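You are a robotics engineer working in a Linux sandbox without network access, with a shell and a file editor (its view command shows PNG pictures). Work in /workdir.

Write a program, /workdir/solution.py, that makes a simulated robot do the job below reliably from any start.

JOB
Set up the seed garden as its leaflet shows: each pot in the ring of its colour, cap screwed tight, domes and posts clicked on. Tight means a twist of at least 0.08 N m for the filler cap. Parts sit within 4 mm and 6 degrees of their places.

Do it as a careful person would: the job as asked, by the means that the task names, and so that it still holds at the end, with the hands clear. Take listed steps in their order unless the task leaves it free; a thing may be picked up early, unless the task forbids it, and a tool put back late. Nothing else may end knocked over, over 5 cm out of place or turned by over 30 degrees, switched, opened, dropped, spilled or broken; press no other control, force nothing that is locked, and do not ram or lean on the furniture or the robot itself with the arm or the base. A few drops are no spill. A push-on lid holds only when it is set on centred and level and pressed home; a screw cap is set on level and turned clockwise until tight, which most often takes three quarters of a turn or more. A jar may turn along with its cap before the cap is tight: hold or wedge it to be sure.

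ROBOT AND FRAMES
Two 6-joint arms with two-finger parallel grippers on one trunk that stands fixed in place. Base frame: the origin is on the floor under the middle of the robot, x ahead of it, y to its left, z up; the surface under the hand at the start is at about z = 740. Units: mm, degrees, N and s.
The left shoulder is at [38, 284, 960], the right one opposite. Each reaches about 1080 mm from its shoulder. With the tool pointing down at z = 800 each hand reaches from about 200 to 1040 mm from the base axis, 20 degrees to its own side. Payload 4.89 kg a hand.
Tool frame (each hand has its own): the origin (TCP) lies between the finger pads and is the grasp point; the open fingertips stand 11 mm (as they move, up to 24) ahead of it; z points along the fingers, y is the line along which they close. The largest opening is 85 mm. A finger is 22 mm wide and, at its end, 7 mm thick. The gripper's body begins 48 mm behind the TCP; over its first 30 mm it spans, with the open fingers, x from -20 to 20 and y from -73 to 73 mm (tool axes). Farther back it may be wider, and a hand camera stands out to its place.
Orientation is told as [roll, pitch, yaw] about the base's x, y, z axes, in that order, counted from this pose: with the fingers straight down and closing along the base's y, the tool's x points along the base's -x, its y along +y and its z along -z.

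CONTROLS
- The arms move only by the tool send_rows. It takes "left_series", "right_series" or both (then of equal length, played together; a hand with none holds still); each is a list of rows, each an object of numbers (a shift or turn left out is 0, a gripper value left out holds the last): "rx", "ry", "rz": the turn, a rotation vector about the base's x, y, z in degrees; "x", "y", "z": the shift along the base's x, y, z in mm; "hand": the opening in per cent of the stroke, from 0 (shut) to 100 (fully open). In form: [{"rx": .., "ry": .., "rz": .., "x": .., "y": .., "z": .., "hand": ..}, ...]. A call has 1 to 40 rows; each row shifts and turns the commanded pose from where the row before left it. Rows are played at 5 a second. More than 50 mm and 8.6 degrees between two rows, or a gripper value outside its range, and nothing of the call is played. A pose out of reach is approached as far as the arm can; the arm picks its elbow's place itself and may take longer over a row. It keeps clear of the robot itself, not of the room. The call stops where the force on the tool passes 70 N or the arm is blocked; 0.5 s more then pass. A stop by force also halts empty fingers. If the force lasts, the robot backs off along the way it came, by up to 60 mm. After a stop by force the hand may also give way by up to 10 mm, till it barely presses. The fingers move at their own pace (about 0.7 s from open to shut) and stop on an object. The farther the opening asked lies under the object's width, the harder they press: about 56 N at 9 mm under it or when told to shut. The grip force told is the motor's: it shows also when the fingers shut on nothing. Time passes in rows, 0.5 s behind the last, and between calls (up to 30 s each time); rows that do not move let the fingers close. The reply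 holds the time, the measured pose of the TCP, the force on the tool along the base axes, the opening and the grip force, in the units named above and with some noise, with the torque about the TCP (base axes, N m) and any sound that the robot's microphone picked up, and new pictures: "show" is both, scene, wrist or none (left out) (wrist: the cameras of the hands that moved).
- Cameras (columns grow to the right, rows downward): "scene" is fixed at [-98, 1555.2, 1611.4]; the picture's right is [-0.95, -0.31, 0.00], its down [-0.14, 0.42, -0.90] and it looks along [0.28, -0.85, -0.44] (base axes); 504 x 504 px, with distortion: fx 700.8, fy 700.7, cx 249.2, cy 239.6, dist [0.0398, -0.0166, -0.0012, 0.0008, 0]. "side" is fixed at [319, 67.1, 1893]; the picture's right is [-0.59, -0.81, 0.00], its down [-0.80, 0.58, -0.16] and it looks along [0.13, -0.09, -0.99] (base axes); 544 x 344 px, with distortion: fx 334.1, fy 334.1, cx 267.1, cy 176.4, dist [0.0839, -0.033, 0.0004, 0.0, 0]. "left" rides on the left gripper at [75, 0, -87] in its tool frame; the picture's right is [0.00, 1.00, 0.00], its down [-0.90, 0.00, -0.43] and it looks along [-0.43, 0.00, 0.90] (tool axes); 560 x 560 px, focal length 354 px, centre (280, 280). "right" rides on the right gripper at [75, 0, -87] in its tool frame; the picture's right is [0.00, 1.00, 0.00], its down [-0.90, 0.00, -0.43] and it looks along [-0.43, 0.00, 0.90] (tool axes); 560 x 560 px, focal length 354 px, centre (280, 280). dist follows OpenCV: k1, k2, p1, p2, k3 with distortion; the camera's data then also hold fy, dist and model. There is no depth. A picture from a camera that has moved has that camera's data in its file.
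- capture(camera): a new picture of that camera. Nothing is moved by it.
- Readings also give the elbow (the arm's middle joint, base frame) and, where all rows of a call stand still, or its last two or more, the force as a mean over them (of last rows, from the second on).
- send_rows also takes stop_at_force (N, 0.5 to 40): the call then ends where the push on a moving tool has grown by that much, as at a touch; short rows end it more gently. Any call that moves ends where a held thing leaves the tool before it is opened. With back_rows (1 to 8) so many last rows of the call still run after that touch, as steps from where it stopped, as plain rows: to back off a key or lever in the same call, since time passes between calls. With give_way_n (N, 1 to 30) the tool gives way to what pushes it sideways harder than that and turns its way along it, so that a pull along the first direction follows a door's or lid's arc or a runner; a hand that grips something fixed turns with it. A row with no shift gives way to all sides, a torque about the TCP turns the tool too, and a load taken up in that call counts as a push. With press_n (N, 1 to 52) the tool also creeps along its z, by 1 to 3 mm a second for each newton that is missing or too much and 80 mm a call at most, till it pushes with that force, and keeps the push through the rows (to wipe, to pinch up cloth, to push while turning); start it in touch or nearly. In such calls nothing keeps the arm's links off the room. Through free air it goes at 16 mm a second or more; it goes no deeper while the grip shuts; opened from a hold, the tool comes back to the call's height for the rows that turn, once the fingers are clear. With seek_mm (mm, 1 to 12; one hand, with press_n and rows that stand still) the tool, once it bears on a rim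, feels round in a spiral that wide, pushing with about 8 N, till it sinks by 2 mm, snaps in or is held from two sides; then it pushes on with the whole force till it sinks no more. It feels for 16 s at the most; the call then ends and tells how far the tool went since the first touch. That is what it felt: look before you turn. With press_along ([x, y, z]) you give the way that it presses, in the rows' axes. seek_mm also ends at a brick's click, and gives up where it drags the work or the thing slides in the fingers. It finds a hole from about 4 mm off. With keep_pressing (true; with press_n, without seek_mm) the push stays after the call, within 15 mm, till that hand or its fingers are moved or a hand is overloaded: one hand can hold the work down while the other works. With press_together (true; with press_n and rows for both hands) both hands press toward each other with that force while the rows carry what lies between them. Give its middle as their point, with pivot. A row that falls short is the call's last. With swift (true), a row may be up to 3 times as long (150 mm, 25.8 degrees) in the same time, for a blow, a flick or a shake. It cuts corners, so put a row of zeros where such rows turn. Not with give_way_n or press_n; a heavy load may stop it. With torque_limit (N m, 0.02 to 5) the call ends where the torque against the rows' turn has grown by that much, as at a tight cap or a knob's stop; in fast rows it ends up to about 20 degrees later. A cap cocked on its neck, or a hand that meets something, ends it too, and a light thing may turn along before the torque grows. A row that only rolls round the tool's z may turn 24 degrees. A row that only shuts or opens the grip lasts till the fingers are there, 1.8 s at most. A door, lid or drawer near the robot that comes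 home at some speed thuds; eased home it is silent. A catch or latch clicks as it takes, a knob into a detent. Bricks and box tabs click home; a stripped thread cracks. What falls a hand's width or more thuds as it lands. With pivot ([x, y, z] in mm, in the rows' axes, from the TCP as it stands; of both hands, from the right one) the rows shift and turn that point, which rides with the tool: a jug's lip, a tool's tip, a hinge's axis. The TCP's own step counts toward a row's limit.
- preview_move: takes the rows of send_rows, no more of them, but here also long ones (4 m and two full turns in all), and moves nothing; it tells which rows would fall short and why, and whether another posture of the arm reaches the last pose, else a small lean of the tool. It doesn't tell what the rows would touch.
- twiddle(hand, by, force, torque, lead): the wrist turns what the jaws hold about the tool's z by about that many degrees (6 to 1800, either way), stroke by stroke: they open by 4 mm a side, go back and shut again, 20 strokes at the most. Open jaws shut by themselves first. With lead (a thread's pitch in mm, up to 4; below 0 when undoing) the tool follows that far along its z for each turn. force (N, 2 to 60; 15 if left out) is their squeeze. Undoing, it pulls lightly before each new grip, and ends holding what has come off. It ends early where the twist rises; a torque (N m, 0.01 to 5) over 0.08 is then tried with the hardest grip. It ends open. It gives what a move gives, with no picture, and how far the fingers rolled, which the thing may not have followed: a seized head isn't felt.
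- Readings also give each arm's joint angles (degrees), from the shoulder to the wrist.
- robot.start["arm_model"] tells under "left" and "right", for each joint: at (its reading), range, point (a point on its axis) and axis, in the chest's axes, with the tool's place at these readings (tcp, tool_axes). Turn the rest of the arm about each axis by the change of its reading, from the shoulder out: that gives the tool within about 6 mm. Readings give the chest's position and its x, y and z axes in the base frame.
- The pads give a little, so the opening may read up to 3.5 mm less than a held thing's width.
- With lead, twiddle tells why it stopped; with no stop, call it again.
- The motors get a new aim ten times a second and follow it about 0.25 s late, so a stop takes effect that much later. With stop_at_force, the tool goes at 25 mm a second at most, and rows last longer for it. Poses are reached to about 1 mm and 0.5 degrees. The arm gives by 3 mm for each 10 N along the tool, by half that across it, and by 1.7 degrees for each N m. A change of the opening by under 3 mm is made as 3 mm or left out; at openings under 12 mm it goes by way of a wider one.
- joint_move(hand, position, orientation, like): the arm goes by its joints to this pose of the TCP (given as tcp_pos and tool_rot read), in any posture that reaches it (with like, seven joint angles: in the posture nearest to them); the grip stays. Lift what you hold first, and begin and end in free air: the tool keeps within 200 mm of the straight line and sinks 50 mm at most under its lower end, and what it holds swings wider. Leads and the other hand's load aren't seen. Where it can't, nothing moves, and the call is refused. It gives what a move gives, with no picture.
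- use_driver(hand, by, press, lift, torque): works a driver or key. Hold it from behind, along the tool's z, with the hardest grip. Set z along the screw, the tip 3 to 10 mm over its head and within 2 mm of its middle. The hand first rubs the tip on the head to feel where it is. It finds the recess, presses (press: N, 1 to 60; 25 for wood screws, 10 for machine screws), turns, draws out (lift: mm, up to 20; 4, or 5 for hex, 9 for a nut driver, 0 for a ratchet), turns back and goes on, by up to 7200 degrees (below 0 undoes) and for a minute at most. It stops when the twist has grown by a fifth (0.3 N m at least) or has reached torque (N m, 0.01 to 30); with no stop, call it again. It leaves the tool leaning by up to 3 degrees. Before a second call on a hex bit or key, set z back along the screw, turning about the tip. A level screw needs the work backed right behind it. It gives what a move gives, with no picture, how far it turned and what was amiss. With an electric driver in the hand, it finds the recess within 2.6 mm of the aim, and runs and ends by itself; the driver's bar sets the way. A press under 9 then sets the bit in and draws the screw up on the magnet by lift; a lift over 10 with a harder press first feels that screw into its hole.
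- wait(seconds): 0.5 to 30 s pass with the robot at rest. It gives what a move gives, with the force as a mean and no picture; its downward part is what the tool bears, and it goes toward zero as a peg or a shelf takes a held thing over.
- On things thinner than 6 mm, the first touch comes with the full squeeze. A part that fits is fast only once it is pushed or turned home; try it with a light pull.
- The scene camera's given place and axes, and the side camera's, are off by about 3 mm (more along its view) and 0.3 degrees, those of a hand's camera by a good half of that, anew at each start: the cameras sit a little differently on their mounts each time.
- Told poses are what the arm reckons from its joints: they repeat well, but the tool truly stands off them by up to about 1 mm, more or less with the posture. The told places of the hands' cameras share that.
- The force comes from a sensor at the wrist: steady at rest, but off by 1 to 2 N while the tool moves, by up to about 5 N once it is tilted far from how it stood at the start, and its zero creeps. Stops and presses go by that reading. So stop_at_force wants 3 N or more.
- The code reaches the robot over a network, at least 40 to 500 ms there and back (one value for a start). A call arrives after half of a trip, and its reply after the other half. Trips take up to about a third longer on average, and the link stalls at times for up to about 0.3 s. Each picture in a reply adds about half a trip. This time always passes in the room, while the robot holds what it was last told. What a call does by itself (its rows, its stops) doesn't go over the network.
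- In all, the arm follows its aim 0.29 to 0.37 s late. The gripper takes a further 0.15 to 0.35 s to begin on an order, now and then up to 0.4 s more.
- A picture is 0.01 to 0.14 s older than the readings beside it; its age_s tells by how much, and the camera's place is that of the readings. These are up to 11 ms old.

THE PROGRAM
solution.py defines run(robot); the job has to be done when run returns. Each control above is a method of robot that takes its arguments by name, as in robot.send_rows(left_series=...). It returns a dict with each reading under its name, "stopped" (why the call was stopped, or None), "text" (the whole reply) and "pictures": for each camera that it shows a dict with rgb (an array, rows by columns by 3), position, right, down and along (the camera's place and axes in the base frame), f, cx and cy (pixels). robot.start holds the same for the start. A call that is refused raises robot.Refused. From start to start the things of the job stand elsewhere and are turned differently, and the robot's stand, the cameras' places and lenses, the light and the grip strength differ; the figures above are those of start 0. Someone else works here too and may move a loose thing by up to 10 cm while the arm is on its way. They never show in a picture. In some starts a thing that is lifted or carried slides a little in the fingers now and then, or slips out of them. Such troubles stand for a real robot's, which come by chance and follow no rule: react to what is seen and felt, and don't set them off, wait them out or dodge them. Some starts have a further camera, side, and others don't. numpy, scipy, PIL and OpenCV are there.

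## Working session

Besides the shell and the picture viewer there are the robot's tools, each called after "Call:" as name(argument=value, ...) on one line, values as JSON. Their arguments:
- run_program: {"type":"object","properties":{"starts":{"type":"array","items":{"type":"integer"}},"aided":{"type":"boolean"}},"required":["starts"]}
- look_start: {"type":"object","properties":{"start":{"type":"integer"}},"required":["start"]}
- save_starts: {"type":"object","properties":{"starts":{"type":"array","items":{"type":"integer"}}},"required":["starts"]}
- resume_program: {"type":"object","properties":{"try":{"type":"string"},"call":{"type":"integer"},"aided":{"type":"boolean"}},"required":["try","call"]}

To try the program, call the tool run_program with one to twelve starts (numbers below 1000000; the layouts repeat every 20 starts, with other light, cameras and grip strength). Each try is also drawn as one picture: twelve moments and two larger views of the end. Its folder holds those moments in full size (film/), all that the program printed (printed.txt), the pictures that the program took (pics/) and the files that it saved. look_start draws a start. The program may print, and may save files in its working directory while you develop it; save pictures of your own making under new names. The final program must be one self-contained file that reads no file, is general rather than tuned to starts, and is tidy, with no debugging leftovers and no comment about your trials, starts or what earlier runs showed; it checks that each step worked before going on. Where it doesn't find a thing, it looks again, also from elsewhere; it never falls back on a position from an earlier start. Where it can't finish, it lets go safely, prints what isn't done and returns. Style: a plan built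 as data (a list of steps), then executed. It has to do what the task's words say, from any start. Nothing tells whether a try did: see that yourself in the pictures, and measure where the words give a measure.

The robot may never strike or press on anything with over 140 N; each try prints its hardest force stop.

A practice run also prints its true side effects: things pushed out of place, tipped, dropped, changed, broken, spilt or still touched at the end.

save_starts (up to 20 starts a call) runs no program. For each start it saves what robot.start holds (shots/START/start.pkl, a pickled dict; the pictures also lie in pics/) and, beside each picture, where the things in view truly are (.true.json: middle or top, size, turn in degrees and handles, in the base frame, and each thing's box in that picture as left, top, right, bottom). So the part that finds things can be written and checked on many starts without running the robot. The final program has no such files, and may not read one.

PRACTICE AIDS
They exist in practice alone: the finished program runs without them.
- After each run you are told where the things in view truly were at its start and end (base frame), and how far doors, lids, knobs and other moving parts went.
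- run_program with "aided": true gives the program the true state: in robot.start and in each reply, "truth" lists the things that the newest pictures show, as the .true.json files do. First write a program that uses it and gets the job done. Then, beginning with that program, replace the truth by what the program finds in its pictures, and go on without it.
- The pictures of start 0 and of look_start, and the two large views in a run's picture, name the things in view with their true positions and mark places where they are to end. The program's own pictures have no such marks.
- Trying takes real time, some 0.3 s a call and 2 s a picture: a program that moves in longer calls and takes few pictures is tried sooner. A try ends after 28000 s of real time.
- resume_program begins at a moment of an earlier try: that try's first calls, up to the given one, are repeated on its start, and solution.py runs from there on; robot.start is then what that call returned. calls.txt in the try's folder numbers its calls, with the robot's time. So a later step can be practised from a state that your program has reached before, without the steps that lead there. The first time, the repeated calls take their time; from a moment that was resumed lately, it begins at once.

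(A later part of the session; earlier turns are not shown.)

```bash
cd /workdir && cat src/p2_arm.py src/p3_bench.py
```

```text
# ---------------------------------------------------------------------------- arms

DOWN = turn(y=180)
STILL = [{"x": 0.0}]
STROKE = 85.3
YAW_LIMIT = 136


class Mishap(Exception):
    """Something went otherwise than planned, so that the step has to be taken up afresh."""


def pointing(yaw, pitch=0.0):
    return turn(z=yaw) @ turn(y=pitch) @ DOWN


def yaw_of(tool):
    """The tool's turn about the vertical, apart from its lean."""
    *_, z, w = Rotation.from_matrix((tool @ DOWN)[:3, :3]).as_quat()
    return float((np.degrees(2 * np.arctan2(z, w)) + 180) % 360 - 180)


def leaning(tool, lean):
    """The hand swung round its pads, with the fingertips no lower than before."""
    return above(tool @ shift(z=12) @ turn(y=lean) @ shift(z=-12), 0.14 * abs(lean))


def above(pose, height):
    return shift(z=height) @ pose


def at_height(pose, z):
    return above(pose, z - pose[2, 3])


def jaws(opening):
    return {} if opening is None else {"hand": float(np.clip(100 * opening / STROKE, 0, 100))}


class Arm:
    """One arm: its readings, the pose that it was last told, its camera and what it holds."""

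    def __init__(self, robot, side):
        self.robot, self.side = robot, side
        self.outward = 1 if side == "left" else -1
        self.rig, self.calibrated = Rig(np.eye(4)), False
        self.load, self.in_hand = None, None  # the part in the fingers and its pose in the tool frame
        self.clicked = False
        self.note(robot.start)
        self.aim = self.tool
        picture = robot.start["pictures"][side]
        axes = Rotation.from_matrix(np.array([picture["right"], picture["down"], picture["along"]]).T)
        self.rig.mount = inverse(self.tool) @ shift(*picture["position"]) @ turn(*axes.as_rotvec(degrees=True))

    @property
    def tool(self):
        return self.rig.tool(self.reading)

    def note(self, reply):
        side = self.side
        attitude = Rotation.from_euler("xyz", reply[f"{side}_tool_rot"], degrees=True).as_rotvec(degrees=True)
        self.reading = shift(*reply[f"{side}_tcp_pos"]) @ turn(*attitude) @ DOWN
        self.opening, self.grip_force = reply[f"{side}_grip_width"], reply[f"{side}_grasp_force"]
        self.clicked |= any(line.startswith("heard") and ("snap" in line or "click" in line)
                            for line in reply["text"].splitlines())
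        if self.load:
            self.load.pose = self.tool @ self.in_hand
        return reply

    def grips(self, part):
        return self.grip_force > 1.2 and abs(self.opening - part.kind.width + 2) < 5

    def play(self, rows, **options):
        """Plays the rows; tells why they were stopped, or None."""
        for first in range(0, len(rows), 40):
            reply = self.note(self.robot.send_rows(**{f"{self.side}_series": rows[first:first + 40]}, **options))
            if reply["stopped"] or "press_n" in options:
                self.aim = self.tool
            if self.load and not self.grips(self.load):
                part, self.load = self.load, None
                part.lost = True
                raise Mishap(f"the {part.name} slipped out of the fingers")
            if reply["stopped"]:
                return reply["stopped"]
        return None

    def rows_to(self, goal, pace, arc=8):
        """Rows of at most pace mm and arc degrees straight to the goal, turning the way that the wrist allows."""
        swing = yaw_of(goal) - yaw_of(self.aim)
        if abs(swing) > 150:
            halfway = moved_to(turn(z=swing / 2) @ self.aim, (origin(self.aim) + origin(goal)) / 2)
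            return self.rows_to(halfway, pace, arc) + self.rows_to(goal, pace, arc)
        way, spin = origin(goal) - origin(self.aim), turn_between(self.aim, goal)
        steps = int(max(length(way) / pace, length(spin) / arc)) + 1
        self.aim = goal
        return steps * [dict(zip(("x", "y", "z", "rx", "ry", "rz"), (np.r_[way, spin] / steps).tolist()))]

    def reaches(self, *goals):
        aim = self.aim
        rows, self.aim = [row for goal in goals for row in self.rows_to(goal, 200, 45)], aim
        return "fall short" not in self.robot.preview_move(**{f"{self.side}_series": rows})["text"]

    def move(self, *goals, pace=45, opening=None, within=3.0):
        """Goes through free air by way of the goals; the jaws take the opening after the first of them."""
        for _ in range(3):
            legs = [self.rows_to(goal, min(pace, 30) if self.load else pace) + 2 * STILL for goal in goals]
            legs[0][-1] = STILL[0] | jaws(opening)
            stopped = self.play(sum(legs, []))
            if stopped and "left the tool" not in stopped:
                raise Mishap(f"the {self.side} arm was {stopped}")
            if stopped:
                continue
            way, spin = origin(self.tool) - origin(self.aim), turn_between(self.aim, self.tool)
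            miss = max(length(way), 1.5 * length(spin))
            share = 1 if miss > 1.3 else 0.4   # small misses are mostly the motors' steps
            self.aim = moved_to(turn(*share * spin) @ self.aim, origin(self.aim) + share * way)
            if miss < within:
                return
            goals = goals[-1:]
        if length(origin(self.tool) - origin(goals[-1])) > 3:
            raise Mishap(f"the {self.side} arm fell short of its goal")

    def feel(self, *goals, force=5, pace=2):
        """Goes slowly by way of the goals till it touches something; tells how much of the way is left."""
        self.play([row for goal in goals for row in self.rows_to(goal, pace) + STILL], stop_at_force=force)
        return length(origin(goals[-1]) - origin(self.tool))

    def sink(self, *goals):
        """Goes down among things, ready to stop at a touch."""
        if self.feel(*goals, force=6, pace=5) > 3:
            self.move(above(self.tool, 15), pace=10)
            raise Mishap(f"the {self.side} hand met something on its way down")

    def press(self, force, *goals, **options):
        """Pushes down with that force, for a moment or on the way through the goals."""
        rows = [row for goal in goals for row in self.rows_to(goal, 4)] or 7 * STILL
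        return self.play(rows, press_n=force, press_along=[0, 0, -1], **options)

    def twist(self):
        """The torque about the vertical that the hand bears."""
        return np.mean([self.robot.wait(seconds=0.5)[f"{self.side}_wrist_torque"][2] for _ in range(3)])

    def set_opening(self, opening):
        if self.play([jaws(opening)] + 2 * STILL):
            self.play(4 * STILL)
            if abs(self.opening - opening) > 3:
                self.play([jaws(opening)] + 2 * STILL)

    def look(self):
        picture = self.robot.capture(camera=self.side)["pictures"][self.side]
        if self.rig.white is None:
            self.rig.white = white_of(picture["rgb"])
        return View(picture, self.rig, self.reading, self.opening)

    def viewpoint(self, target, distance, yaw, pitch, aside, lean):
        """The pose from which the camera has the target at that distance, in the clear part of its picture.

        The hand leans back toward its shoulder by lean."""
        axis = unit(np.cross(target - [40, 285 * self.outward, 0], [0, 0, 1]))
        attitude, ahead = turn(*lean * axis) @ pointing(yaw, pitch), [-0.18 * distance, aside, distance]
        return moved_to(attitude, target - carry(attitude, origin(self.rig.mount) + ahead))


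# ---------------------------------------------------------------------------- the kit

@dataclass(eq=False)
class Kind:
    """How parts of one shape are told and held."""
    shape: Shape
    sure: float                 # the least score at which a find is believed
    grip: tuple = (0, 0, 0)     # the TCP in the part's frame
    width: float = 0            # between the pads
    squeeze: float = 12         # how far under that width the jaws are driven
    twins: tuple = tuple(range(0, 360, 15))   # the turns that leave the part as it was
    peek: tuple = (190, 0, 0)   # to see past it: the camera's distance, its further yaw, and how far it looks aside
    held: Shape = None          # how it looks in the fingers and in its seat, where that differs
    seated: Shape = None
    racked: bool = False
    soft: bool = False
    ends: tuple = ()            # further grips, good only for dragging it


KIT = {
    "tank": Kind(TANK, 0.72, twins=(0,)),
    "deck": Kind(DECK, 0.65, (*HANDLE, 37), 12, twins=(0,), peek=(300, 90, 60)),
    "lamp bar": Kind(BAR, 0.8, (-34, 0, 24.5), 40, twins=(0, 180), peek=(190, 0, 65),
                     ends=tuple((x, 0, 24.5) for x in (130, -130, 160, -160))),
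    "float": Kind(FLOAT, 0.55, (0, 0, 72), 10),
    "cap": Kind(CAP, 0.6, (0, 0, 26), 34),
    **{f"post {number}": Kind(POST, 0.52, (0, 0, 110), 15) for number in (1, 2)},
    **{f"sponge {number}": Kind(SPONGE, 0.66, (0, 0, 73), 24.8, 4.5, held=HELD_SPONGE, racked=True, soft=True)
       for number in (1, 2, 3, 4)},
    **{f"dome {number}": Kind(DOME, 0.66, (0, 0, 26.5), 41.2, 4.5) for number in (1, 2, 3, 4)},
    **{f"{colour} pot": Kind(POTS[colour], 0.5, (0, 0, 66.5), 41.4, 5, held=BARE_POTS[colour], seated=SEATED_POT,
                             racked=True) for colour in RING_COLOURS}}


class Part(Thing):
    def __init__(self, name, kind, pose, fitted=False):
        super().__init__(kind.shape, pose)
        self.name, self.kind = name, kind
        self.fitted = fitted    # it belongs to the garden and goes where that goes
        self.lost = False       # it has left the fingers and not been seen since
        self.home = pose        # where it stood at first
        self.seat = None        # where it belongs, as last measured


# ---------------------------------------------------------------------------- the workbench

MAT_HEIGHT = 750
HOLDS = [(0, 20), (0, 10), (12, 10), (24, 10), (36, 10)]   # the hand's lean and the jaws' play, the best first


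class Bench:
    """The two arms, and what is known of the things on the table."""

    def __init__(self, robot):
        self.robot = robot
        self.arms = {side: Arm(robot, side) for side in ("left", "right")}
        self.working = None
        self.parts, self.racks, self.level = {}, [], MAT_HEIGHT

    def others(self, *parts):
        return [part for part in self.parts.values() if part not in parts] + self.racks

    @property
    def garden(self):
        """The part by which the place of all that is built together is best seen."""
        return self.parts["deck" if self.parts["deck"].fitted else "tank"]

    # ---- getting about

    def take_arm(self, place):
        """The arm on the side of that place, with the other one out of its way."""
        border = self.parts["tank"].pose[1, 3] - 110 if self.parts else -200
        arm = self.arms["left" if place[1] > border else "right"]
        if arm is not self.working:
            self.park(self.arms["right" if arm.side == "left" else "left"])
            self.working = arm
        return arm

    def park(self, arm):
        self.travel(arm, moved_to(pointing(0), [400, 520 * arm.outward, self.level + 330]))

    def safe_height(self, arm, start, goal):
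        """The TCP's height at which hand and load pass over all that stands near the way."""
        way = np.linspace(origin(start), origin(goal), 20)[:, :2]
        hang, reach = 25, 130
        if arm.load:
            offsets = np.concatenate([carry(pose @ arm.in_hand, arm.load.shape.points) - origin(pose)
                                      for pose in (start, goal)])
            hang, reach = max(hang, -offsets[:, 2].min()), max(reach, 40 + np.hypot(*offsets[:, :2].T).max())
        tops = [other.points[:, 2].max() for other in self.others(arm.load)
                if np.hypot(*(way - origin(other.pose)[:2]).T).min() < reach + other.shape.radius]
        if len(self.parts) < len(KIT):
            tops.append(self.level + POST.height)
        return max(tops + [self.level + 60]) + hang + 18

    def travel(self, arm, goal, **options):
        """Up, across and down."""
        start = arm.aim
        height = max(self.safe_height(arm, start, goal), min(start[2, 3], goal[2, 3]))
        clear = at_height(goal, max(goal[2, 3], self.safe_height(arm, goal, goal)))
        arm.move(*[at_height(pose, height) for pose in (start, clear) if pose[2, 3] < height - 1], clear, **options)
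        if clear[2, 3] > goal[2, 3]:
            arm.sink(goal)

    def look_at(self, arm, target, distance, yaw=0.0, pitch=0.0, aside=0.0):
        """A picture of the target: from farther off if things are in the way, at a slant if it is out of reach."""
        for lean in sorted(range(-40, 41, 5), key=abs):
            poses = (arm.viewpoint(target, farther, yaw, pitch, aside, lean) for farther in count(distance, 5))
            pose = next(pose for pose in poses if pose[2, 3] >= self.safe_height(arm, pose, pose))
            if arm.reaches(above(pose, 15)):
                self.travel(arm, pose)
                break
        return arm.look()

    def room(self, tool, opening, part):
        """The gap, as far as it matters, between the hand at that pose and all but the part."""
        local = carry(inverse(tool), np.concatenate([other.points for other in self.others(part)]))
        local = local[(np.hypot(*local[:, :2].T) < 125) & (local[:, 2] < fingertips(opening) - 1)]
        return min(solid.gap(local).min(initial=14) for solid in gripper(opening))

    def roomiest(self, arm, tools, opening, part, yaw, least=-np.inf):
        """The pose with most room among those that the arm reaches, the nearer to yaw the better; or None."""
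        rooms, yaws = np.array([(self.room(tool, opening, part), yaw_of(tool)) for tool in tools]).T
        for index in np.argsort(0.01 * abs(yaws - yaw) + 100 * (abs(yaws) > YAW_LIMIT) - rooms):
            if rooms[index] >= least and arm.reaches(above(tools[index], 70), above(tools[index], -8)):
                return tools[index]
        return None

    # ---- finding

    def survey(self):
        """Finds the tank, and round about it the rest of the kit."""
        self.parts, self.racks = {}, []
        for x, y, pitch in [(520, 100, 8), (700, 100, -5), (520, -150, 8), (520, 350, 8), (350, 100, 8)]:
            target = np.array([x, y, self.level])
            if not self.parts:
                self.collect(["tank"], self.look_at(self.take_arm(target), target, 460, 0, pitch), target, 250)
        if not self.parts:
            raise Mishap("the tank is nowhere to be seen")
        tank = self.parts["tank"]
        self.level = tank.pose[2, 3]
        for x, y in [(-55, 270), (-55, 0), (-55, -300), (-160, 300), (20, 330), (-55, 450), (-55, 150),
                     (-190, 0), (-55, -150), (-160, -300), (20, -300), (-55, -450)]:
            missing = [name for name in KIT if name not in self.parts]
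            if missing:
                target = origin(tank.pose) + [x, y, 0]
                self.collect(missing, self.look_at(self.take_arm(target), target, 410, 0, 8), target, 170)
        if len(self.parts) < len(KIT):
            raise Mishap("nowhere to be seen: " + ", ".join(name for name in KIT if name not in self.parts))
        for number, peg in enumerate(PEGS, 1):
            name = f"lug {number}"
            self.parts[name] = Part(name, Kind(LUG, 0.4), tank.pose @ shift(*peg), fitted=True)
        for part in self.parts.values():
            if part.kind.racked:
                self.racks.append(Thing(RACK, moved_to(tank.pose, origin(part.pose))))

    def collect(self, names, view, centre, half):
        """Notes which of these parts the picture shows."""
        finds = {}
        for name in names:
            kind = KIT[name]
            if kind.shape.name not in finds:
                finds[kind.shape.name] = self.candidates(kind, view, centre, half, self.others())
            if finds[kind.shape.name]:
                self.parts[name] = Part(name, kind, finds[kind.shape.name].pop(0).pose, fitted=name == "tank")

    def candidates(self, kind, view, centre, half, others):
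        """The believable finds of a kind that stand clear of other things, the best first."""
        turns = (0,) if kind.shape.round else np.arange(0, 360 / len(kind.twins), 5)
        finds = []
        for found in search(kind.shape, view, centre, half, others, turns=turns, most=8):
            core = carry(found.pose, np.linspace([0, 0, 0], [0, 0, kind.shape.height], 9))
            rivals = [other for other in others + finds if other.shape is not RACK]
            if found.score >= kind.sure and all(other.gap(core).min() > 4 for other in rivals):
                finds.append(found)
        return finds

    def calibrate(self, arm):
        """Learns how the camera sits on the hand, from the deck seen from several sides."""
        deck = self.parts["deck"]
        middle, others = carry(deck.pose, [0, -10, 10]), self.others(deck)
        views = [self.look_at(arm, middle, distance, yaw, pitch) for distance, yaw, pitch in
                 [(200, 90, 0), (320, 90, -18), (260, 0, 18), (300, -90, -20), (200, -90, 0)]]
        before = replace(arm.rig)
        found = fit_rig(DECK, fit(DECK, deck.pose, views[-1:], LEVEL_SLACK, others, reaches=(10, 8, 6, 4)).pose,
                        views, others)
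        if found.score < 0.7:
            arm.rig.mount, arm.rig.skew = before.mount, before.skew
            self.hunt(arm, deck, views[-1])
            raise Mishap("the pictures of the deck don't agree")
        if any(other.calibrated for other in self.arms.values()):
            arm.rig.lift = deck.pose[2, 3] - found.pose[2, 3]
        else:
            self.level = found.pose[2, 3]
            for thing in self.others():
                thing.pose = at_height(thing.pose, self.level)
        self.settle(deck, at_height(found.pose, deck.pose[2, 3]))
        arm.aim, arm.calibrated = arm.tool, True

    def settle(self, part, pose):
        """Notes the part's pose; with the garden goes all that is fitted to it."""
        if part is self.garden:
            change = pose @ inverse(part.pose)
            for other in self.parts.values():
                if other.fitted and other is not part:
                    other.pose = change @ other.pose
        part.pose, part.lost = pose, False

    def measure(self, part, views, pose, rise=0.0):
        """The best fit of the part within a few millimetres of that pose; it or its ends may stand higher by rise."""
        others, slack = self.others(part), (3, 3, rise, *((0, 0, 0) if part.shape.round else (rise / 2, rise / 2, 2)))
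        shifts = square(4, 1)
        likeliest = shifts[rough_scores(part.shape, pose, shifts, views[0], 1).argmax()]
        return max((fit(part.shape, guess, views, slack, others)
                    for guess in (pose, shift(*likeliest) @ pose)), key=lambda found: found.score)

    def follow(self, part, views, sure, rise=0.0):
        """Measures the part at its known place; tells whether it is there."""
        found = self.measure(part, views, part.pose, rise)
        there = min(rate(part.shape, found.pose, [view], self.others(part)) for view in views) >= sure
        if there:
            self.settle(part, found.pose)
        return there

    def hunt(self, arm, part, view=None):
        """Looks for a part that isn't where it was: in this picture, then from further places."""
        last = origin(part.pose)
        for offset in [None] * bool(view) + [(0, 0), (-110, 0), (0, 140), (0, -140), (70, 0)]:
            if offset:
                view = self.look_at(arm, last + [*offset, 0], 340, 0, 5)
            for height in [last[2]] if part.fitted else (self.level, self.level - 10):
                centre = np.array([*last[:2], height])
                for found in self.candidates(part.kind, view, centre, 160, self.others(part))[:1]:
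                    self.settle(part, at_height(found.pose, height))
                    return
        raise Mishap(f"the {part.name} is nowhere to be seen")

    def check_neighbours(self, arm, part, view):
        """Makes sure that the loose parts round about still stand where they were seen."""
        for other in list(self.parts.values()):
            if other is part or other.fitted or other.lost or length(origin(other.pose) - origin(part.pose)) > 170:
                continue
            in_sight = len(visible_outline(other.shape, other.pose, view, self.others(other))[0])
            whole = len(other.shape.outline(carry(inverse(other.pose), origin(view.pose)))[0])
            if in_sight > 0.7 * whole and self.measure(other, [view], other.pose).score < 0.55 * other.kind.sure:
                self.hunt(arm, other, view)
                raise Mishap(f"the {other.name} has been moved")

    # ---- handling

    def fetch(self, part):
        """Takes hold of the part wherever it is; gives the arm that has it."""
        arm = self.take_arm(origin(part.pose))
        part.shape = part.kind.shape
        if not arm.calibrated:
            self.calibrate(arm)
        if part.lost:
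            part.pose = shift(*origin(part.pose)[:2], self.level)
            self.hunt(arm, part)
        self.take_hold(arm, part)
        return arm

    def choose_hold(self, arm, part):
        """The most upright hold for which there is room: the grip, the hand's pose in the part's frame, the opening."""
        kind = part.kind
        for least, grip, (lean, play) in product((4, 0), (kind.grip, *kind.ends), HOLDS):
            tools = [leaning(part.pose @ turn(z=twin) @ shift(*grip) @ DOWN, angle)
                     for twin in kind.twins for angle in {lean, -lean}]
            tool = self.roomiest(arm, tools, kind.width + play, part, 0, least)
            if tool is not None:
                return grip, inverse(part.pose) @ tool, kind.width + play
        raise Mishap(f"there is no room to take hold of the {part.name}")

    def take_hold(self, arm, part):
        """Looks at the part from afar and from near by, and closes the fingers on it."""
        (grip, hold, opening), views = self.choose_hold(arm, part), []

        def keep_track():
            views.append(arm.look())
            if not any(self.follow(part, views, 0.8 * part.kind.sure, rise) for rise in (0, 3)):
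                self.hunt(arm, part, views[-1])
                raise Mishap(f"the {part.name} has been moved")
            return part.pose @ hold

        tool = part.pose @ hold
        far, near = max(self.safe_height(arm, tool, tool), tool[2, 3] + 120), part.points[:, 2].max() + 42
        self.travel(arm, at_height(tool, far), opening=opening)
        tool = keep_track()
        self.check_neighbours(arm, part, views[0])
        arm.move(at_height(tool, far))
        arm.sink(at_height(tool, near))
        tool = keep_track()
        arm.sink(at_height(tool, near - 6), tool)
        self.close_on(arm, part)
        if grip in part.kind.ends:
            arm.feel(above(arm.aim, 2), shift(*(origin(part.home) - origin(part.pose))[:2], 2) @ arm.aim,
                     force=12, pace=5)
            self.release(arm)
            raise Mishap(f"the {part.name} had to be dragged clear first")

    def close_on(self, arm, part):
        kind, opening = part.kind, arm.opening
        arm.set_opening(kind.width - kind.squeeze)
        if not arm.grips(part):
            arm.set_opening(opening)
            raise Mishap(f"the fingers did not close on the {part.name}")
        if part.shape.round:
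            part.pose = part.pose @ turn(z=yaw_of(arm.tool) - heading(part.pose))
        flat = (arm.opening + 0.5) / kind.width if kind.soft else 1.0
        part.shape = replace(kind.held or kind.shape, flat=flat, tint=None)
        arm.load, arm.in_hand, arm.clicked = part, inverse(arm.tool) @ part.pose, False

    def fingertips_on(self, arm, part):
        """Sets the shut fingers on the middle of the part's top."""
        top = carry(part.pose, [0, 0, part.shape.height]) + [0, 0, fingertips(0)]
        tools = [moved_to(pointing(yaw), top) for yaw in [yaw_of(arm.tool), *range(-135, 136, 15)]]
        tool = self.roomiest(arm, tools, 0, part, yaw_of(arm.tool))
        if tool is None:
            raise Mishap(f"the {part.name} is out of reach")
        self.travel(arm, above(tool, 22), opening=0, within=1.5)
        if arm.feel(above(tool, -6)) < 1:
            raise Mishap(f"the {part.name} cannot be felt")

    def measure_load(self, arm, view):
        """Measures how the load sits in the fingers, where it may have slid or swung."""
        part, tool = arm.load, arm.tool
        shifts = np.array([(x, 0, z) for x in (-1, 0, 1) for z in range(-4, 25)]) @ tool[:3, :3].T
        seeds = []
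        for swing in range(-24, 25, 3):
            pose = tool @ shift(z=12) @ turn(y=swing) @ shift(z=-12) @ arm.in_hand
            scores = rough_scores(part.shape, pose, shifts, view, 1)
            seeds.append((scores.max() + (swing == 0), shift(*shifts[scores.argmax()]) @ pose))
        slack = (0.8, 0.8, 3, 0.3, 1, 0 if part.shape.round else 0.5)
        finds = [fit(part.shape, pose, [view], slack, frame=tool @ shift(z=12))
                 for pose in [part.pose] + [pose for _, pose in sorted(seeds, key=lambda seed: -seed[0])[:3]]]
        found = max(finds, key=lambda thing: thing.score - 0.08 * (thing is not finds[0])
                    - min(0.03 * length(turn_between(part.pose, thing.pose)), 0.2))
        if found.score > (0.3 if found is finds[0] else 0.45):
            arm.in_hand, part.pose = inverse(tool) @ found.pose, found.pose

    def release(self, arm):
        """Opens the fingers and lifts them clear of the part."""
        part, arm.load = arm.load, None
        part.lost = True
        arm.set_opening(part.kind.width + 10)
        arm.move(at_height(arm.aim, part.points[:, 2].max() + 36), pace=20)

    def clear_away(self):
        """Stands what is still in the fingers back where it was taken from, and parks the arms."""
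        for arm in self.arms.values():
            if arm.load:
                home = arm.load.home @ inverse(arm.in_hand)
                self.travel(arm, above(home, 30))
                arm.feel(above(home, -3))
                self.release(arm)
            self.park(arm)
```

```bash
cd /workdir && cat src/p4_job.py; cat src/hooks.py; cat build.py
```

```text
# ---------------------------------------------------------------------------- finishing a joint
# Each of these begins with the part resting in its seat, in the fingers or not,
# and tells whether it was heard or felt to be home.

CAP_TWIST = 0.115   # N m, safely over the 0.08 asked for
SWING = 82          # the wrist screws from this yaw to its opposite


def let_go(bench, arm, part):
    if arm.load:
        bench.release(arm)
    return False


def press_till_click(arm):
    """Pushes ever harder till a click is heard; no fit withstands the last of these forces."""
    for force in (15, 27, 39, 50):
        if not arm.clicked:
            arm.press(force)


def push_home(bench, arm, part):
    """Pushes the part home in the grip; should it slide there, the palm takes over."""
    if not arm.load:
        bench.take_hold(arm, part)
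    press_till_click(arm)
    bench.release(arm)
    return arm.clicked


def tap_home(bench, arm, part):
    """Presses a thin part home from above with the shut fingers."""
    let_go(bench, arm, part)
    bench.fingertips_on(arm, part)
    press_till_click(arm)
    proud = arm.tool[2, 3] - fingertips(0) - part.shape.height - part.seat[2, 3]
    arm.move(above(arm.tool, 20), pace=20, opening=part.kind.width + 10)
    if not arm.clicked and proud > 2:
        bench.take_hold(arm, part)
        raise Mishap(f"the {part.name} sat askew")
    return arm.clicked


def screw_tight(bench, arm, part):
    """Turns the cap clockwise, stroke by stroke till the twist rises, then in small steps till it is tight.

    The hand bears down all the while, so that deck and tank can neither turn along nor tip."""
    if not arm.load:
        bench.take_hold(arm, part)
    axis, untwisted, turned = shift(*origin(part.pose)), arm.twist(), 0.0

    def at_yaw(yaw):
        return axis @ turn(z=yaw - yaw_of(arm.aim)) @ inverse(axis) @ arm.aim

    for _ in range(8):
        first, upright = yaw_of(arm.aim), arm.aim[2, 2] < -0.995
        yaws = np.arange(first, -SWING, -4)[1:41]
        stiff = upright and len(yaws) and arm.press(10, *map(at_yaw, yaws), torque_limit=0.085)
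        turned += first - yaw_of(arm.aim)
        for _ in range(14 if stiff else 0):
            arm.press(12, arm.aim, at_yaw(yaw_of(arm.aim) - 1.5), keep_pressing=True)
            if arm.twist() - untwisted > CAP_TWIST:
                bench.release(arm)
                return turned > 180   # a cocked cap binds sooner
        again = moved_to(pointing(SWING), [*origin(axis)[:2], part.pose[2, 3] + part.kind.grip[2]])
        bench.release(arm)
        arm.move(at_height(again, arm.aim[2, 3]), within=1)
        arm.sink(again)
        bench.close_on(arm, part)
    bench.release(arm)
    raise Mishap(f"the {part.name} did not come tight")


# ---------------------------------------------------------------------------- the plan

@dataclass(eq=False)
class Step:
    part: str
    onto: tuple         # the one or two parts that take it
    seat: tuple         # its origin in their frame
    depth: float        # how far it goes in
    finish: callable = let_go
    proud: float = 6    # how far over its seat it may come to rest before it is finished
    drop: float = 0     # the last of the way, where the fingers cannot follow


POT_ORDER = list(enumerate(("orange", "yellow", "purple", "green"), 1))
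LAY_DECK = Step("deck", ("tank",), (0, 0, 68.2), 34, proud=3)
PLAN = [
    Step("float", ("tank",), (*SLEEVE, 22.3), 12),
    LAY_DECK,
    Step("cap", ("deck",), (*NECK, 11.8), 10, screw_tight),
    replace(LAY_DECK),   # only a check, unless the twist has levered the deck out
    *[Step(f"{colour} pot", ("deck",), (*RINGS[colour], -30.5), 41) for _, colour in POT_ORDER],
    *[Step(f"sponge {number}", (f"{colour} pot",), (0, 0, 3), 57, proud=18, drop=9) for number, colour in POT_ORDER],
    *[Step(f"dome {number}", (f"{colour} pot",), (0, 0, 53.5), 15, tap_home, proud=4.5)
      for number, colour in POT_ORDER],
    *[Step(f"post {number}", (f"lug {number}",), (0, 0, 29.5), 14, push_home) for number in (1, 2)],
    Step("lamp bar", ("post 1", "post 2"), (0, 0, 140), 16)]


def seat_of(bench, step):
    first, last = (bench.parts[step.onto[index]].pose for index in (0, -1))
    if len(step.onto) == 2:
        way = origin(first) - origin(last)
        first = shift(*origin(last) + way / 2) @ turn(z=np.degrees(np.arctan2(way[1], way[0])))
    return first @ shift(*step.seat)


def placing(bench, arm, step):
    """The hand's pose at which its load is in the seat."""
    part = arm.load
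    part.seat = seat_of(bench, step)
    tools = [part.seat @ turn(z=twin) @ inverse(arm.in_hand) for twin in part.kind.twins]
    tool = bench.roomiest(arm, tools, part.kind.width + 10, part, yaw_of(arm.tool))
    if tool is None:
        raise Mishap(f"the place of the {part.name} is out of reach")
    return tool


def bring(bench, arm, step):
    """Measures seat and load, and holds the one just over the other."""
    (distance, more_yaw, aside), garden = arm.load.kind.peek, bench.garden
    yaw = yaw_of(placing(bench, arm, step)) + more_yaw
    for base in (bench.parts[name] for name in step.onto):
        target = carry(base.pose, [*step.seat[:2], base.shape.height])
        view = bench.look_at(arm, target, distance, yaw, aside=aside)
        garden_seen = bench.follow(garden, [view], 0.5)
        if not (base is not garden and bench.follow(base, [view], 0.4) or garden_seen):
            bench.hunt(arm, garden, view)
            raise Mishap(f"the {base.name} is not where it was")
    bench.measure_load(arm, view)
    bench.travel(arm, above(placing(bench, arm, step), step.depth + 22))
    bench.measure_load(arm, arm.look())


def lower(bench, arm, step):
    """Lowers the load into its seat by feel.

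    Where it sticks, the hand yields to it under a light push, and else tries again a little to the side."""
    seated = placing(bench, arm, step)
    bottom = seated[2, 3] + (step.drop or -8)

    def is_in(doubt=0.0):
        return arm.clicked or arm.tool[2, 3] - seated[2, 3] < step.proud - doubt

    for attempt in range(12):
        goal = shift(*carry(turn(z=137.5 * attempt), [0.9 * np.sqrt(attempt), 0, 0])) @ seated
        arm.move(above(goal, step.depth + 4), pace=20, within=0.8)
        gap = arm.feel(at_height(goal, bottom))
        if not is_in(doubt=1.2):
            arm.press(10, give_way_n=2)
            gap = arm.feel(above(arm.tool, 1), at_height(arm.tool, bottom))
        if is_in() and (step.drop or gap > 1):
            return
        fell_through = is_in()
        arm.move(at_height(arm.tool, seated[2, 3] + step.depth + 4), pace=10)
        if fell_through:
            break
    raise Mishap(f"the {step.part} did not find its seat")


def sits(bench, arm, step, proud=3.0):
    """Measures the part from near by and from above; tells whether it sits in its seat, or so far proud of it."""
    part, near = bench.parts[step.part], arm.look()
    part.shape = part.kind.seated or part.kind.shape
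    top = carry(seat_of(bench, step), [0, 0, part.shape.height])
    part.pose = moved_to(part.pose, origin(seat_of(bench, step)))
    far = bench.look_at(arm, top, 190 if part.shape.round else 330, yaw_of(arm.tool))
    if bench.parts["deck"].fitted:
        bench.follow(bench.garden, [far], 0.5)
    part.seat = seat = seat_of(bench, step)
    if len(part.kind.twins) == 2 and length(turn_between(seat, part.pose)) > 90:
        seat = seat @ turn(z=180)
    found = bench.measure(part, [far, near], seat, rise=3)
    miss, askew = origin(found.pose) - origin(seat), turn_between(seat, found.pose)
    part.pose, part.fitted, part.lost = found.pose, False, found.score < 0.8 * part.kind.sure
    if part.lost or length(miss[:2]) > 4 or not -4 < miss[2] < proud or length(askew[:2]) > 1.5 or abs(askew[2]) > 3:
        return False
    part.pose = at_height(bench.measure(part, [far], seat).pose, seat[2, 3])
    return True


def carry_out(bench, step):
    part, arm = bench.parts[step.part], bench.working
    at_seat = not arm.load and length((origin(part.pose) - origin(seat_of(bench, step)))[:2]) < 40
    if not (at_seat and sits(bench, arm, step, min(step.proud, 6))):
        if not arm.load:
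            arm = bench.fetch(part)
        bring(bench, arm, step)
        lower(bench, arm, step)
    if step.finish(bench, arm, part):
        part.pose = part.seat
    elif not sits(bench, arm, step):
        if not part.lost:
            bench.take_hold(arm, part)
        raise Mishap(f"the {part.name} does not sit in its place")
    part.shape, part.fitted, part.lost = part.kind.seated or part.kind.shape, True, False


def persist(bench, action, *arguments):
    """Takes the action up afresh after each mishap; tells whether it came off."""
    for _ in range(8):
        try:
            action(bench, *arguments)
            return True
        except (Mishap, bench.robot.Refused) as mishap:
            print(f"Taking it up again: {mishap}")
    return False


def run(robot):
    bench, steps = Bench(robot), list(PLAN)
    if persist(bench, Bench.survey):
        while steps and persist(bench, carry_out, steps[0]):
            steps.pop(0)
    persist(bench, Bench.clear_away)
    print("Not done: " + ", ".join(step.part for step in steps) if steps else "The seed garden is set up.")


# ============================================================ DEV HOOKS (not in the final program)
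import pickle as _pk, time as _tm, base64 as _b64, traceback as _tb, re as _re
_LOG = open("log.txt", "w"); _S = {"n": 0, "views": [], "fits": [], "depth": 0, "t0": _tm.time(), "truth": {}, "step": -1}
def _log(*a): print(*a, file=_LOG, flush=True)
def _f(v, d=1): return "[" + " ".join(f"{x:.{d}f}" for x in v) + "]"
def lean(T): return float(np.degrees(np.arccos(np.clip(T[2, 2], -1, 1))))
def _p(T): return f"{_f(origin(T))} h{heading(T):.1f} l{lean(T):.1f}"
_KNOWN = _re.compile(r"^(time_s|left_|right_|chest|picture|left joints allow|right joints allow)")
class _Robot:
    def __init__(s, r): s.r = r; s.start = r.start; s.Refused = r.Refused
    def __getattr__(s, name):
        fn = getattr(s.r, name)
        def call(**k):
            try: r = fn(**k)
            except Exception as e: _log("   !!", name, repr(e)[:300]); raise
            _S["n"] += 1
            if r.get("truth"): _S["last_truth"] = r["truth"]
            if name == "capture": return r
            if name == "preview_move":
                if "short" in r["text"]: _log("     preview", r["text"][:110])
                return r
            side = k.get("hand") or ("left" if "left_series" in k else "right" if "right_series" in k else _S.get("side", "left")); _S["side"] = side
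            rows = k.get(side + "_series", []); opts = {a: b for a, b in k.items() if "series" not in a and a != "hand"}
            if side + "_tcp_pos" not in r: _log(f"  #{_S['n']} {name} {r['text'][:300]}"); return r
            extra = " | ".join(l for l in r["text"].split("\n") if l.strip() and not _KNOWN.match(l))
            extra = extra.replace("; the commanded pose now lies on the row's line, as far along as the tool got", "").replace("the force on the tool changed by as much as was asked", "TOUCH")
            hand = [round(x["hand"] * .853, 1) for x in rows if "hand" in x][:1]
            _log(f"  #{_S['n']} t{r['time_s']:.0f} {side[0]} {name if name != 'send_rows' else len(rows)} {opts or ''}{hand or ''} -> {_f(r[side+'_tcp_pos'])} {_f(r[side+'_tool_rot'])} "
                 f"F{_f(r.get(side+'_mean force', r[side+'_force']))} T{_f(r[side+'_wrist_torque'],3)} w{r[side+'_grip_width']} g{r[side+'_grasp_force']} {extra}")
            return r
        return call
_SH = {**{k: v for k, v in list(globals().items()) if isinstance(v, Shape)}, **{f"{k}[{c}]": s for k, v in list(globals().items()) if isinstance(v, dict) for c, s in v.items() if isinstance(s, Shape)}}
def _sn(shape): return next(k for k, v in _SH.items() if v.edges is shape.edges)
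_look0 = Arm.look
def _look(self):
    v = _look0(self); v.n = _S["n"]; v.side = self.side
    _S["views"].append(dict(n=v.n, side=self.side, tool=v.reading, w=v.opening, rig=dict(vars(v.rig)), f=v.focal, mid=v.middle,
        parts=[(_sn(p.shape), p.pose.copy(), getattr(p, "name", "")) for p in _S["bench"].others()], load=self.load and self.load.name, truth=_S.get("last_truth"), step=_S["step"]))
    _log(f"  #{v.n} look {self.side}")
    return v
Arm.look = _look
_fit0, _search0, _me0, _ml0 = fit, search, Bench.measure, Bench.measure_load
def _rec(tag, t, pose, views, frame=None, more=""):
    ns = [v.n for v in views]; d = origin(t.pose) - origin(pose)
    if frame is not None: d = d @ frame[:3, :3]
    _log(f"     {tag} {ns} {t.score:.2f} {_p(t.pose)} d{_f(d)} {more}"); _S["fits"].append((ns, _sn(t.shape), t.pose, t.score, dict(vars(views[0].rig))))
def _deep(fn, *a, **k):
    _S["depth"] += 1
    try: return fn(*a, **k)
    finally: _S["depth"] -= 1
def fit(shape, pose, views, slack, others=(), *a, **k):
    t = _fit0(shape, pose, views, slack, others, *a, **k)
    if not _S["depth"]: _rec("fit " + shape.name, t, pose, views)
    return t
_fr0 = fit_rig
def fit_rig(shape, pose, views, others):
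    m0 = views[0].rig.mount; t = _fr0(shape, pose, views, others); m = inverse(m0) @ views[0].rig.mount
    _rec("rig", t, pose, views, more="mount " + _f(origin(m),2) + _f(turn_between(np.eye(4), m),2) + " skew " + _f(turn_between(np.eye(4), views[0].rig.skew),2) + _tr(_S["bench"].parts["deck"], pose=t.pose))
    return t
def _me(self, part, views, pose, *a, **k):
    import sys
    t = _deep(_me0, self, part, views, pose, *a, **k); who = sys._getframe(1).f_code.co_name
    if who != "check_neighbours" or t.score < part.kind.sure: _rec(f"{who} {part.name}", t, pose, views, more=_tr(part, pose=t.pose))
    return t
def _tr(part, frame=None, pose=None):
    """truth minus estimate"""
    T = _S.get("last_truth"); pose = part.pose if pose is None else pose
    if not T: return ""
    key = {"float": "float", "deck": "deck", "tank": "tank", "cap": "cap", "lamp": "bar"}.get(part.name.split()[0], part.name if "pot" in part.name else part.name.split()[0]).replace(" pot", " net pot")
    C = [t for t in T if key in t["name"]]
    if not C: return ""
    h = {"deck": 29, "float": 80, "sponge": 66}.get(key, part.shape.height); c = carry(pose, [0, 0, h / 2]); t = min(C, key=lambda t: length(np.array(t["centre"]) - c)); d = np.array(t["centre"]) - c
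    return f" TRUE{_f(d, 0)} tilt{t['tilt']}"
def _ml(self, arm, view):
    part, before = arm.load, arm.load.pose
    try: _deep(_ml0, self, arm, view)
    finally:
        t = Thing(part.shape, part.pose, rate(part.shape, part.pose, [view])); G = arm.in_hand @ DOWN
        _rec("load " + part.name, t, before, [view], arm.tool, f"in hand {_f(origin(G))} {_f(turn_between(np.eye(4), G))}" + _tr(part, arm.tool))
Bench.measure, Bench.measure_load = _me, _ml
def search(shape, view, centre, *a, **k):
    t0 = _tm.time(); f = _deep(_search0, shape, view, centre, *a, **k)
    if f and f[0].score > 0.45 or _S["step"] >= 0: _log(f"     search {shape.name} #{view.n} z{centre[2]:.0f} {_tm.time()-t0:.1f}s " + "; ".join(f"{t.score:.2f} {_f(origin(t.pose),0)}" for t in f[:5 if _S["step"] < 0 else 2]))
    for t in f[:4]:
        if t.score > 0.4: _S["fits"].append(([view.n], _sn(shape), t.pose, t.score, dict(vars(view.rig))))
    return f
_M0 = Mishap.__init__
def _mi(self, *a): _M0(self, *a); _log("  MISHAP", *a)
Mishap.__init__ = _mi
def _dump(b):
    return dict(parts=[{**vars(p), "shape": _sn(p.shape), "kind": None} for p in b.parts.values()], racks=[r.pose for r in b.racks], level=b.level, working=b.working and b.working.side,
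        arms={s: dict(aim=a.aim, rig=dict(vars(a.rig)), calibrated=a.calibrated) for s, a in b.arms.items()}, n=_S["n"])
_co0, _B0, _sv0, _run0 = carry_out, Bench.__init__, Bench.survey, run
def _Bi(self, robot):
    if _RESUME:
        robot.start = dict(robot.start); robot.start["pictures"] = {s: {"position": [0, 0, 0], "right": [1, 0, 0], "down": [0, 1, 0], "along": [0, 0, 1]} for s in ("left", "right")}
    _B0(self, robot); _S["bench"] = self
Bench.__init__ = _Bi
def _sv(self, *a):
    if not _RESUME or _S.get("resumed"): return _sv0(self, *a)
    st = _pk.loads(_b64.b64decode(_RESUME)); _S["n"] = st["n"]; _S["first"] = _FIRST if _FIRST is not None else st["step"]; _S["resumed"] = True
    for d in st["parts"]:
        p = Part(d["name"], KIT.get(d["name"]) or Kind(LUG, 0.4), d["pose"]); vars(p).update({**d, "kind": p.kind, "shape": _SH[d["shape"]]}); self.parts[p.name] = p
    self.racks = [Thing(RACK, p) for p in st["racks"]]
    self.level = st["level"]; self.working = self.arms.get(st["working"])
    for s, d in st["arms"].items():
        a = self.arms[s]; a.aim, a.calibrated, a.rig = d["aim"], d["calibrated"], Rig(**d["rig"])
        if _AT: a.aim = a.tool; _S["n"] = _AT
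Bench.survey = _sv
class _Stop(BaseException): pass
def carry_out(bench, step):
    i = next(i for i, s in enumerate(PLAN) if s is step)
    if i < _S.get("first", 0): return
    if i != _S["step"]:
        bench.robot.wait(seconds=0.5) if _SNAP else None
        _S["step"] = i; _pk.dump(dict(_dump(bench), step=i), open(f"state{i}.pkl", "wb"))
    if i > _LAST: raise _Stop
    _log(f"== step {i} {step.part} -> {step.onto[0]}  (call {_S['n']}, real {_tm.time()-_S['t0']:.0f}s)")
    return _co0(bench, step)
def run(robot):
    try: _run0(_Robot(robot))
    except _Stop: pass
    except Exception: _log(_tb.format_exc()); print(_tb.format_exc()[-150:])
    finally:
        _log(f"== end real {_tm.time()-_S['t0']:.0f}s"); _pk.dump({k: _S[k] for k in ("views", "fits")}, open("views.pkl", "wb"))
"""build.py final | dev [last=N] [resume=runs/X:step]"""
import sys,base64,pickle,glob
src=''.join(open(f).read() for f in sorted(glob.glob('/workdir/src/p[0-9]_*.py')))
o=dict(a.split('=') for a in sys.argv[2:])
if sys.argv[1]!='final':
    res=''
    if 'resume' in o:
        d,i=o['resume'].split(':'); b=open(f'{d}/state{i}.pkl','rb').read(); res=base64.b64encode(b).decode(); print('resume at call',pickle.loads(b)['n'])
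    src+=f"\n_RESUME={res!r}\n_LAST={o.get('last',99)}\n_SNAP={o.get('snap',1)}\n_FIRST={o.get('first')}\n_AT={o.get('at',0)}\n"+open('/workdir/src/hooks.py').read()
    if 'extra' in o: src+=open(o['extra']).read()
open('/workdir/solution.py','w').write(src); compile(src,'s','exec')
```

```bash
cd /workdir && cat t4.py; cat lg.sh; cat show.py | head -60
```

```text
from show import *
import sys
for r in sys.argv[1:]:
    run=runof(r); V,F=views(run); out=[]
    for ns,sn,pose,score,rig in F:
        if sn=='BAR' and score>0.45:
            v=mk(V[ns[-1]],rig); oth=[p for p in v.parts if p.shape is not BAR] if not V[ns[-1]]['load'] else []
            out.append(f"{ns[-1]}:{score:.2f}>{rate(BAR,pose,[v],oth):.2f}/{rate(BAR,pose@shift(x=30),[v],oth):.2f}/{rate(BAR,pose@shift(x=-30),[v],oth):.2f}")
    print(r,' '.join(out))
#!/bin/bash
# lg.sh run [from-step [to-step]] : condensed log (no plain moves)
d=$(python3 -c "import glob,sys;r='$1'.split('_');print(glob.glob('runs/%03d_start%s'%(int(r[0]),r[1] if len(r)>1 else '*'))[0])")
awk -v a=${2:--1} -v b=${3:-99} 'BEGIN{s=-1} /^== step/{s=$3} s>=a&&s<=b' $d/log.txt | grep -v ' look \| wait ' | grep -Ev '^  #[0-9]+ t[0-9]+ . [0-9]+  -> .* g[-0-9.]+ $' | sed "s/'stop_at_force'/saf/; s/stopped in row/row/; s/ (\(left\|right\) hand)//; s/the \(left\|right\) tool went since the first touch/went/" | cut -c1-${W:-260}
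"""show.py RUN out size ncols n[c|r|p]...   c=crop to fits, r=raw, p=all parts, z=zoom raw round fits"""
from dev import *
from PIL import Image
SH={s.name:s for s in [v for v in list(globals().values()) if isinstance(v,Shape)]+list(POTS.values())}
SH.update({**{k: v for k, v in list(globals().items()) if isinstance(v, Shape)}, **{f'{k}[{c}]': s for k, v in list(globals().items()) if isinstance(v, dict) and k!='SH' for c, s in v.items() if isinstance(s, Shape)}})
def views(run):
    D=pickle.load(open(run+'/views.pkl','rb')); fs=sorted((f for f in glob.glob(run+'/pics/*.png') if ('left' in f or 'right' in f) and not os.path.basename(f).startswith('000')),key=lambda f:int(os.path.basename(f).split('_')[0]))
    fs=fs[len(fs)-len(D['views']):]
    for d,f in zip(D['views'],fs): d['file']=f
    return {d['n']:d for d in D['views']},D['fits']
N=shift(75.08,0,-87.1); N[:3,:3]=Rotation.from_matrix(np.array([[0,1,0],[-.9026,0,-.4305],[-.4305,0,.9026]]).T).as_matrix()
def mk(d,rig=None):
    p=dict(f=d['f'],cx=d['mid'][0]+.5,cy=d['mid'][1]+.5,rgb=np.array(Image.open(d['file']).convert('RGB')))
    if 'rig' in d: rig=Rig(**(rig or d['rig']))
    else: rig=Rig(inverse(d['tool'])@d['told']@(d['mount'] if rig is None else rig),white=d['white'])
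    v=View(p,rig,d['tool'],d['w']); v.p=p; v.n=d['n']; v.parts=[Thing(SH[n],P) for n,P,_ in d['parts']]; v.d=d; return v
def runof(r): return r if '/' in r else glob.glob(f'runs/{int(r.split("_")[0]):03d}_start{r.split("_")[1] if "_" in r else "*"}')[0]
if __name__=='__main__':
    run,out,size,nc=runof(sys.argv[1]),sys.argv[2],int(sys.argv[3]),int(sys.argv[4]); V,F=views(run); ims=[]
    for a in sys.argv[5:]:
        n=int(a.rstrip('crpz')); fs=[f for f in F if n in f[0]]; v=mk(V[n],fs[-1][4] if fs else None)
        th=[Thing(SH[f[1]],f[2],f[3]) for f in fs]
        oth=[p for p in v.parts if all(p.shape.solids is not t.shape.solids or length(origin(p.pose)-origin(t.pose))>25 for t in th)]
        if 'p' in a: oth=v.parts; th=[t for t in oth if t.shape.edges]
        ims.append(overlay(v,[] if 'r' in a else th,oth,size,'c' in a or 'z' in a,label=f'{n} '+' '.join(f'{t.shape.name[:6]} {t.score:.2f}' for t in th[:3]),dots='z' not in a))
    sheet(ims,out,nc)
```

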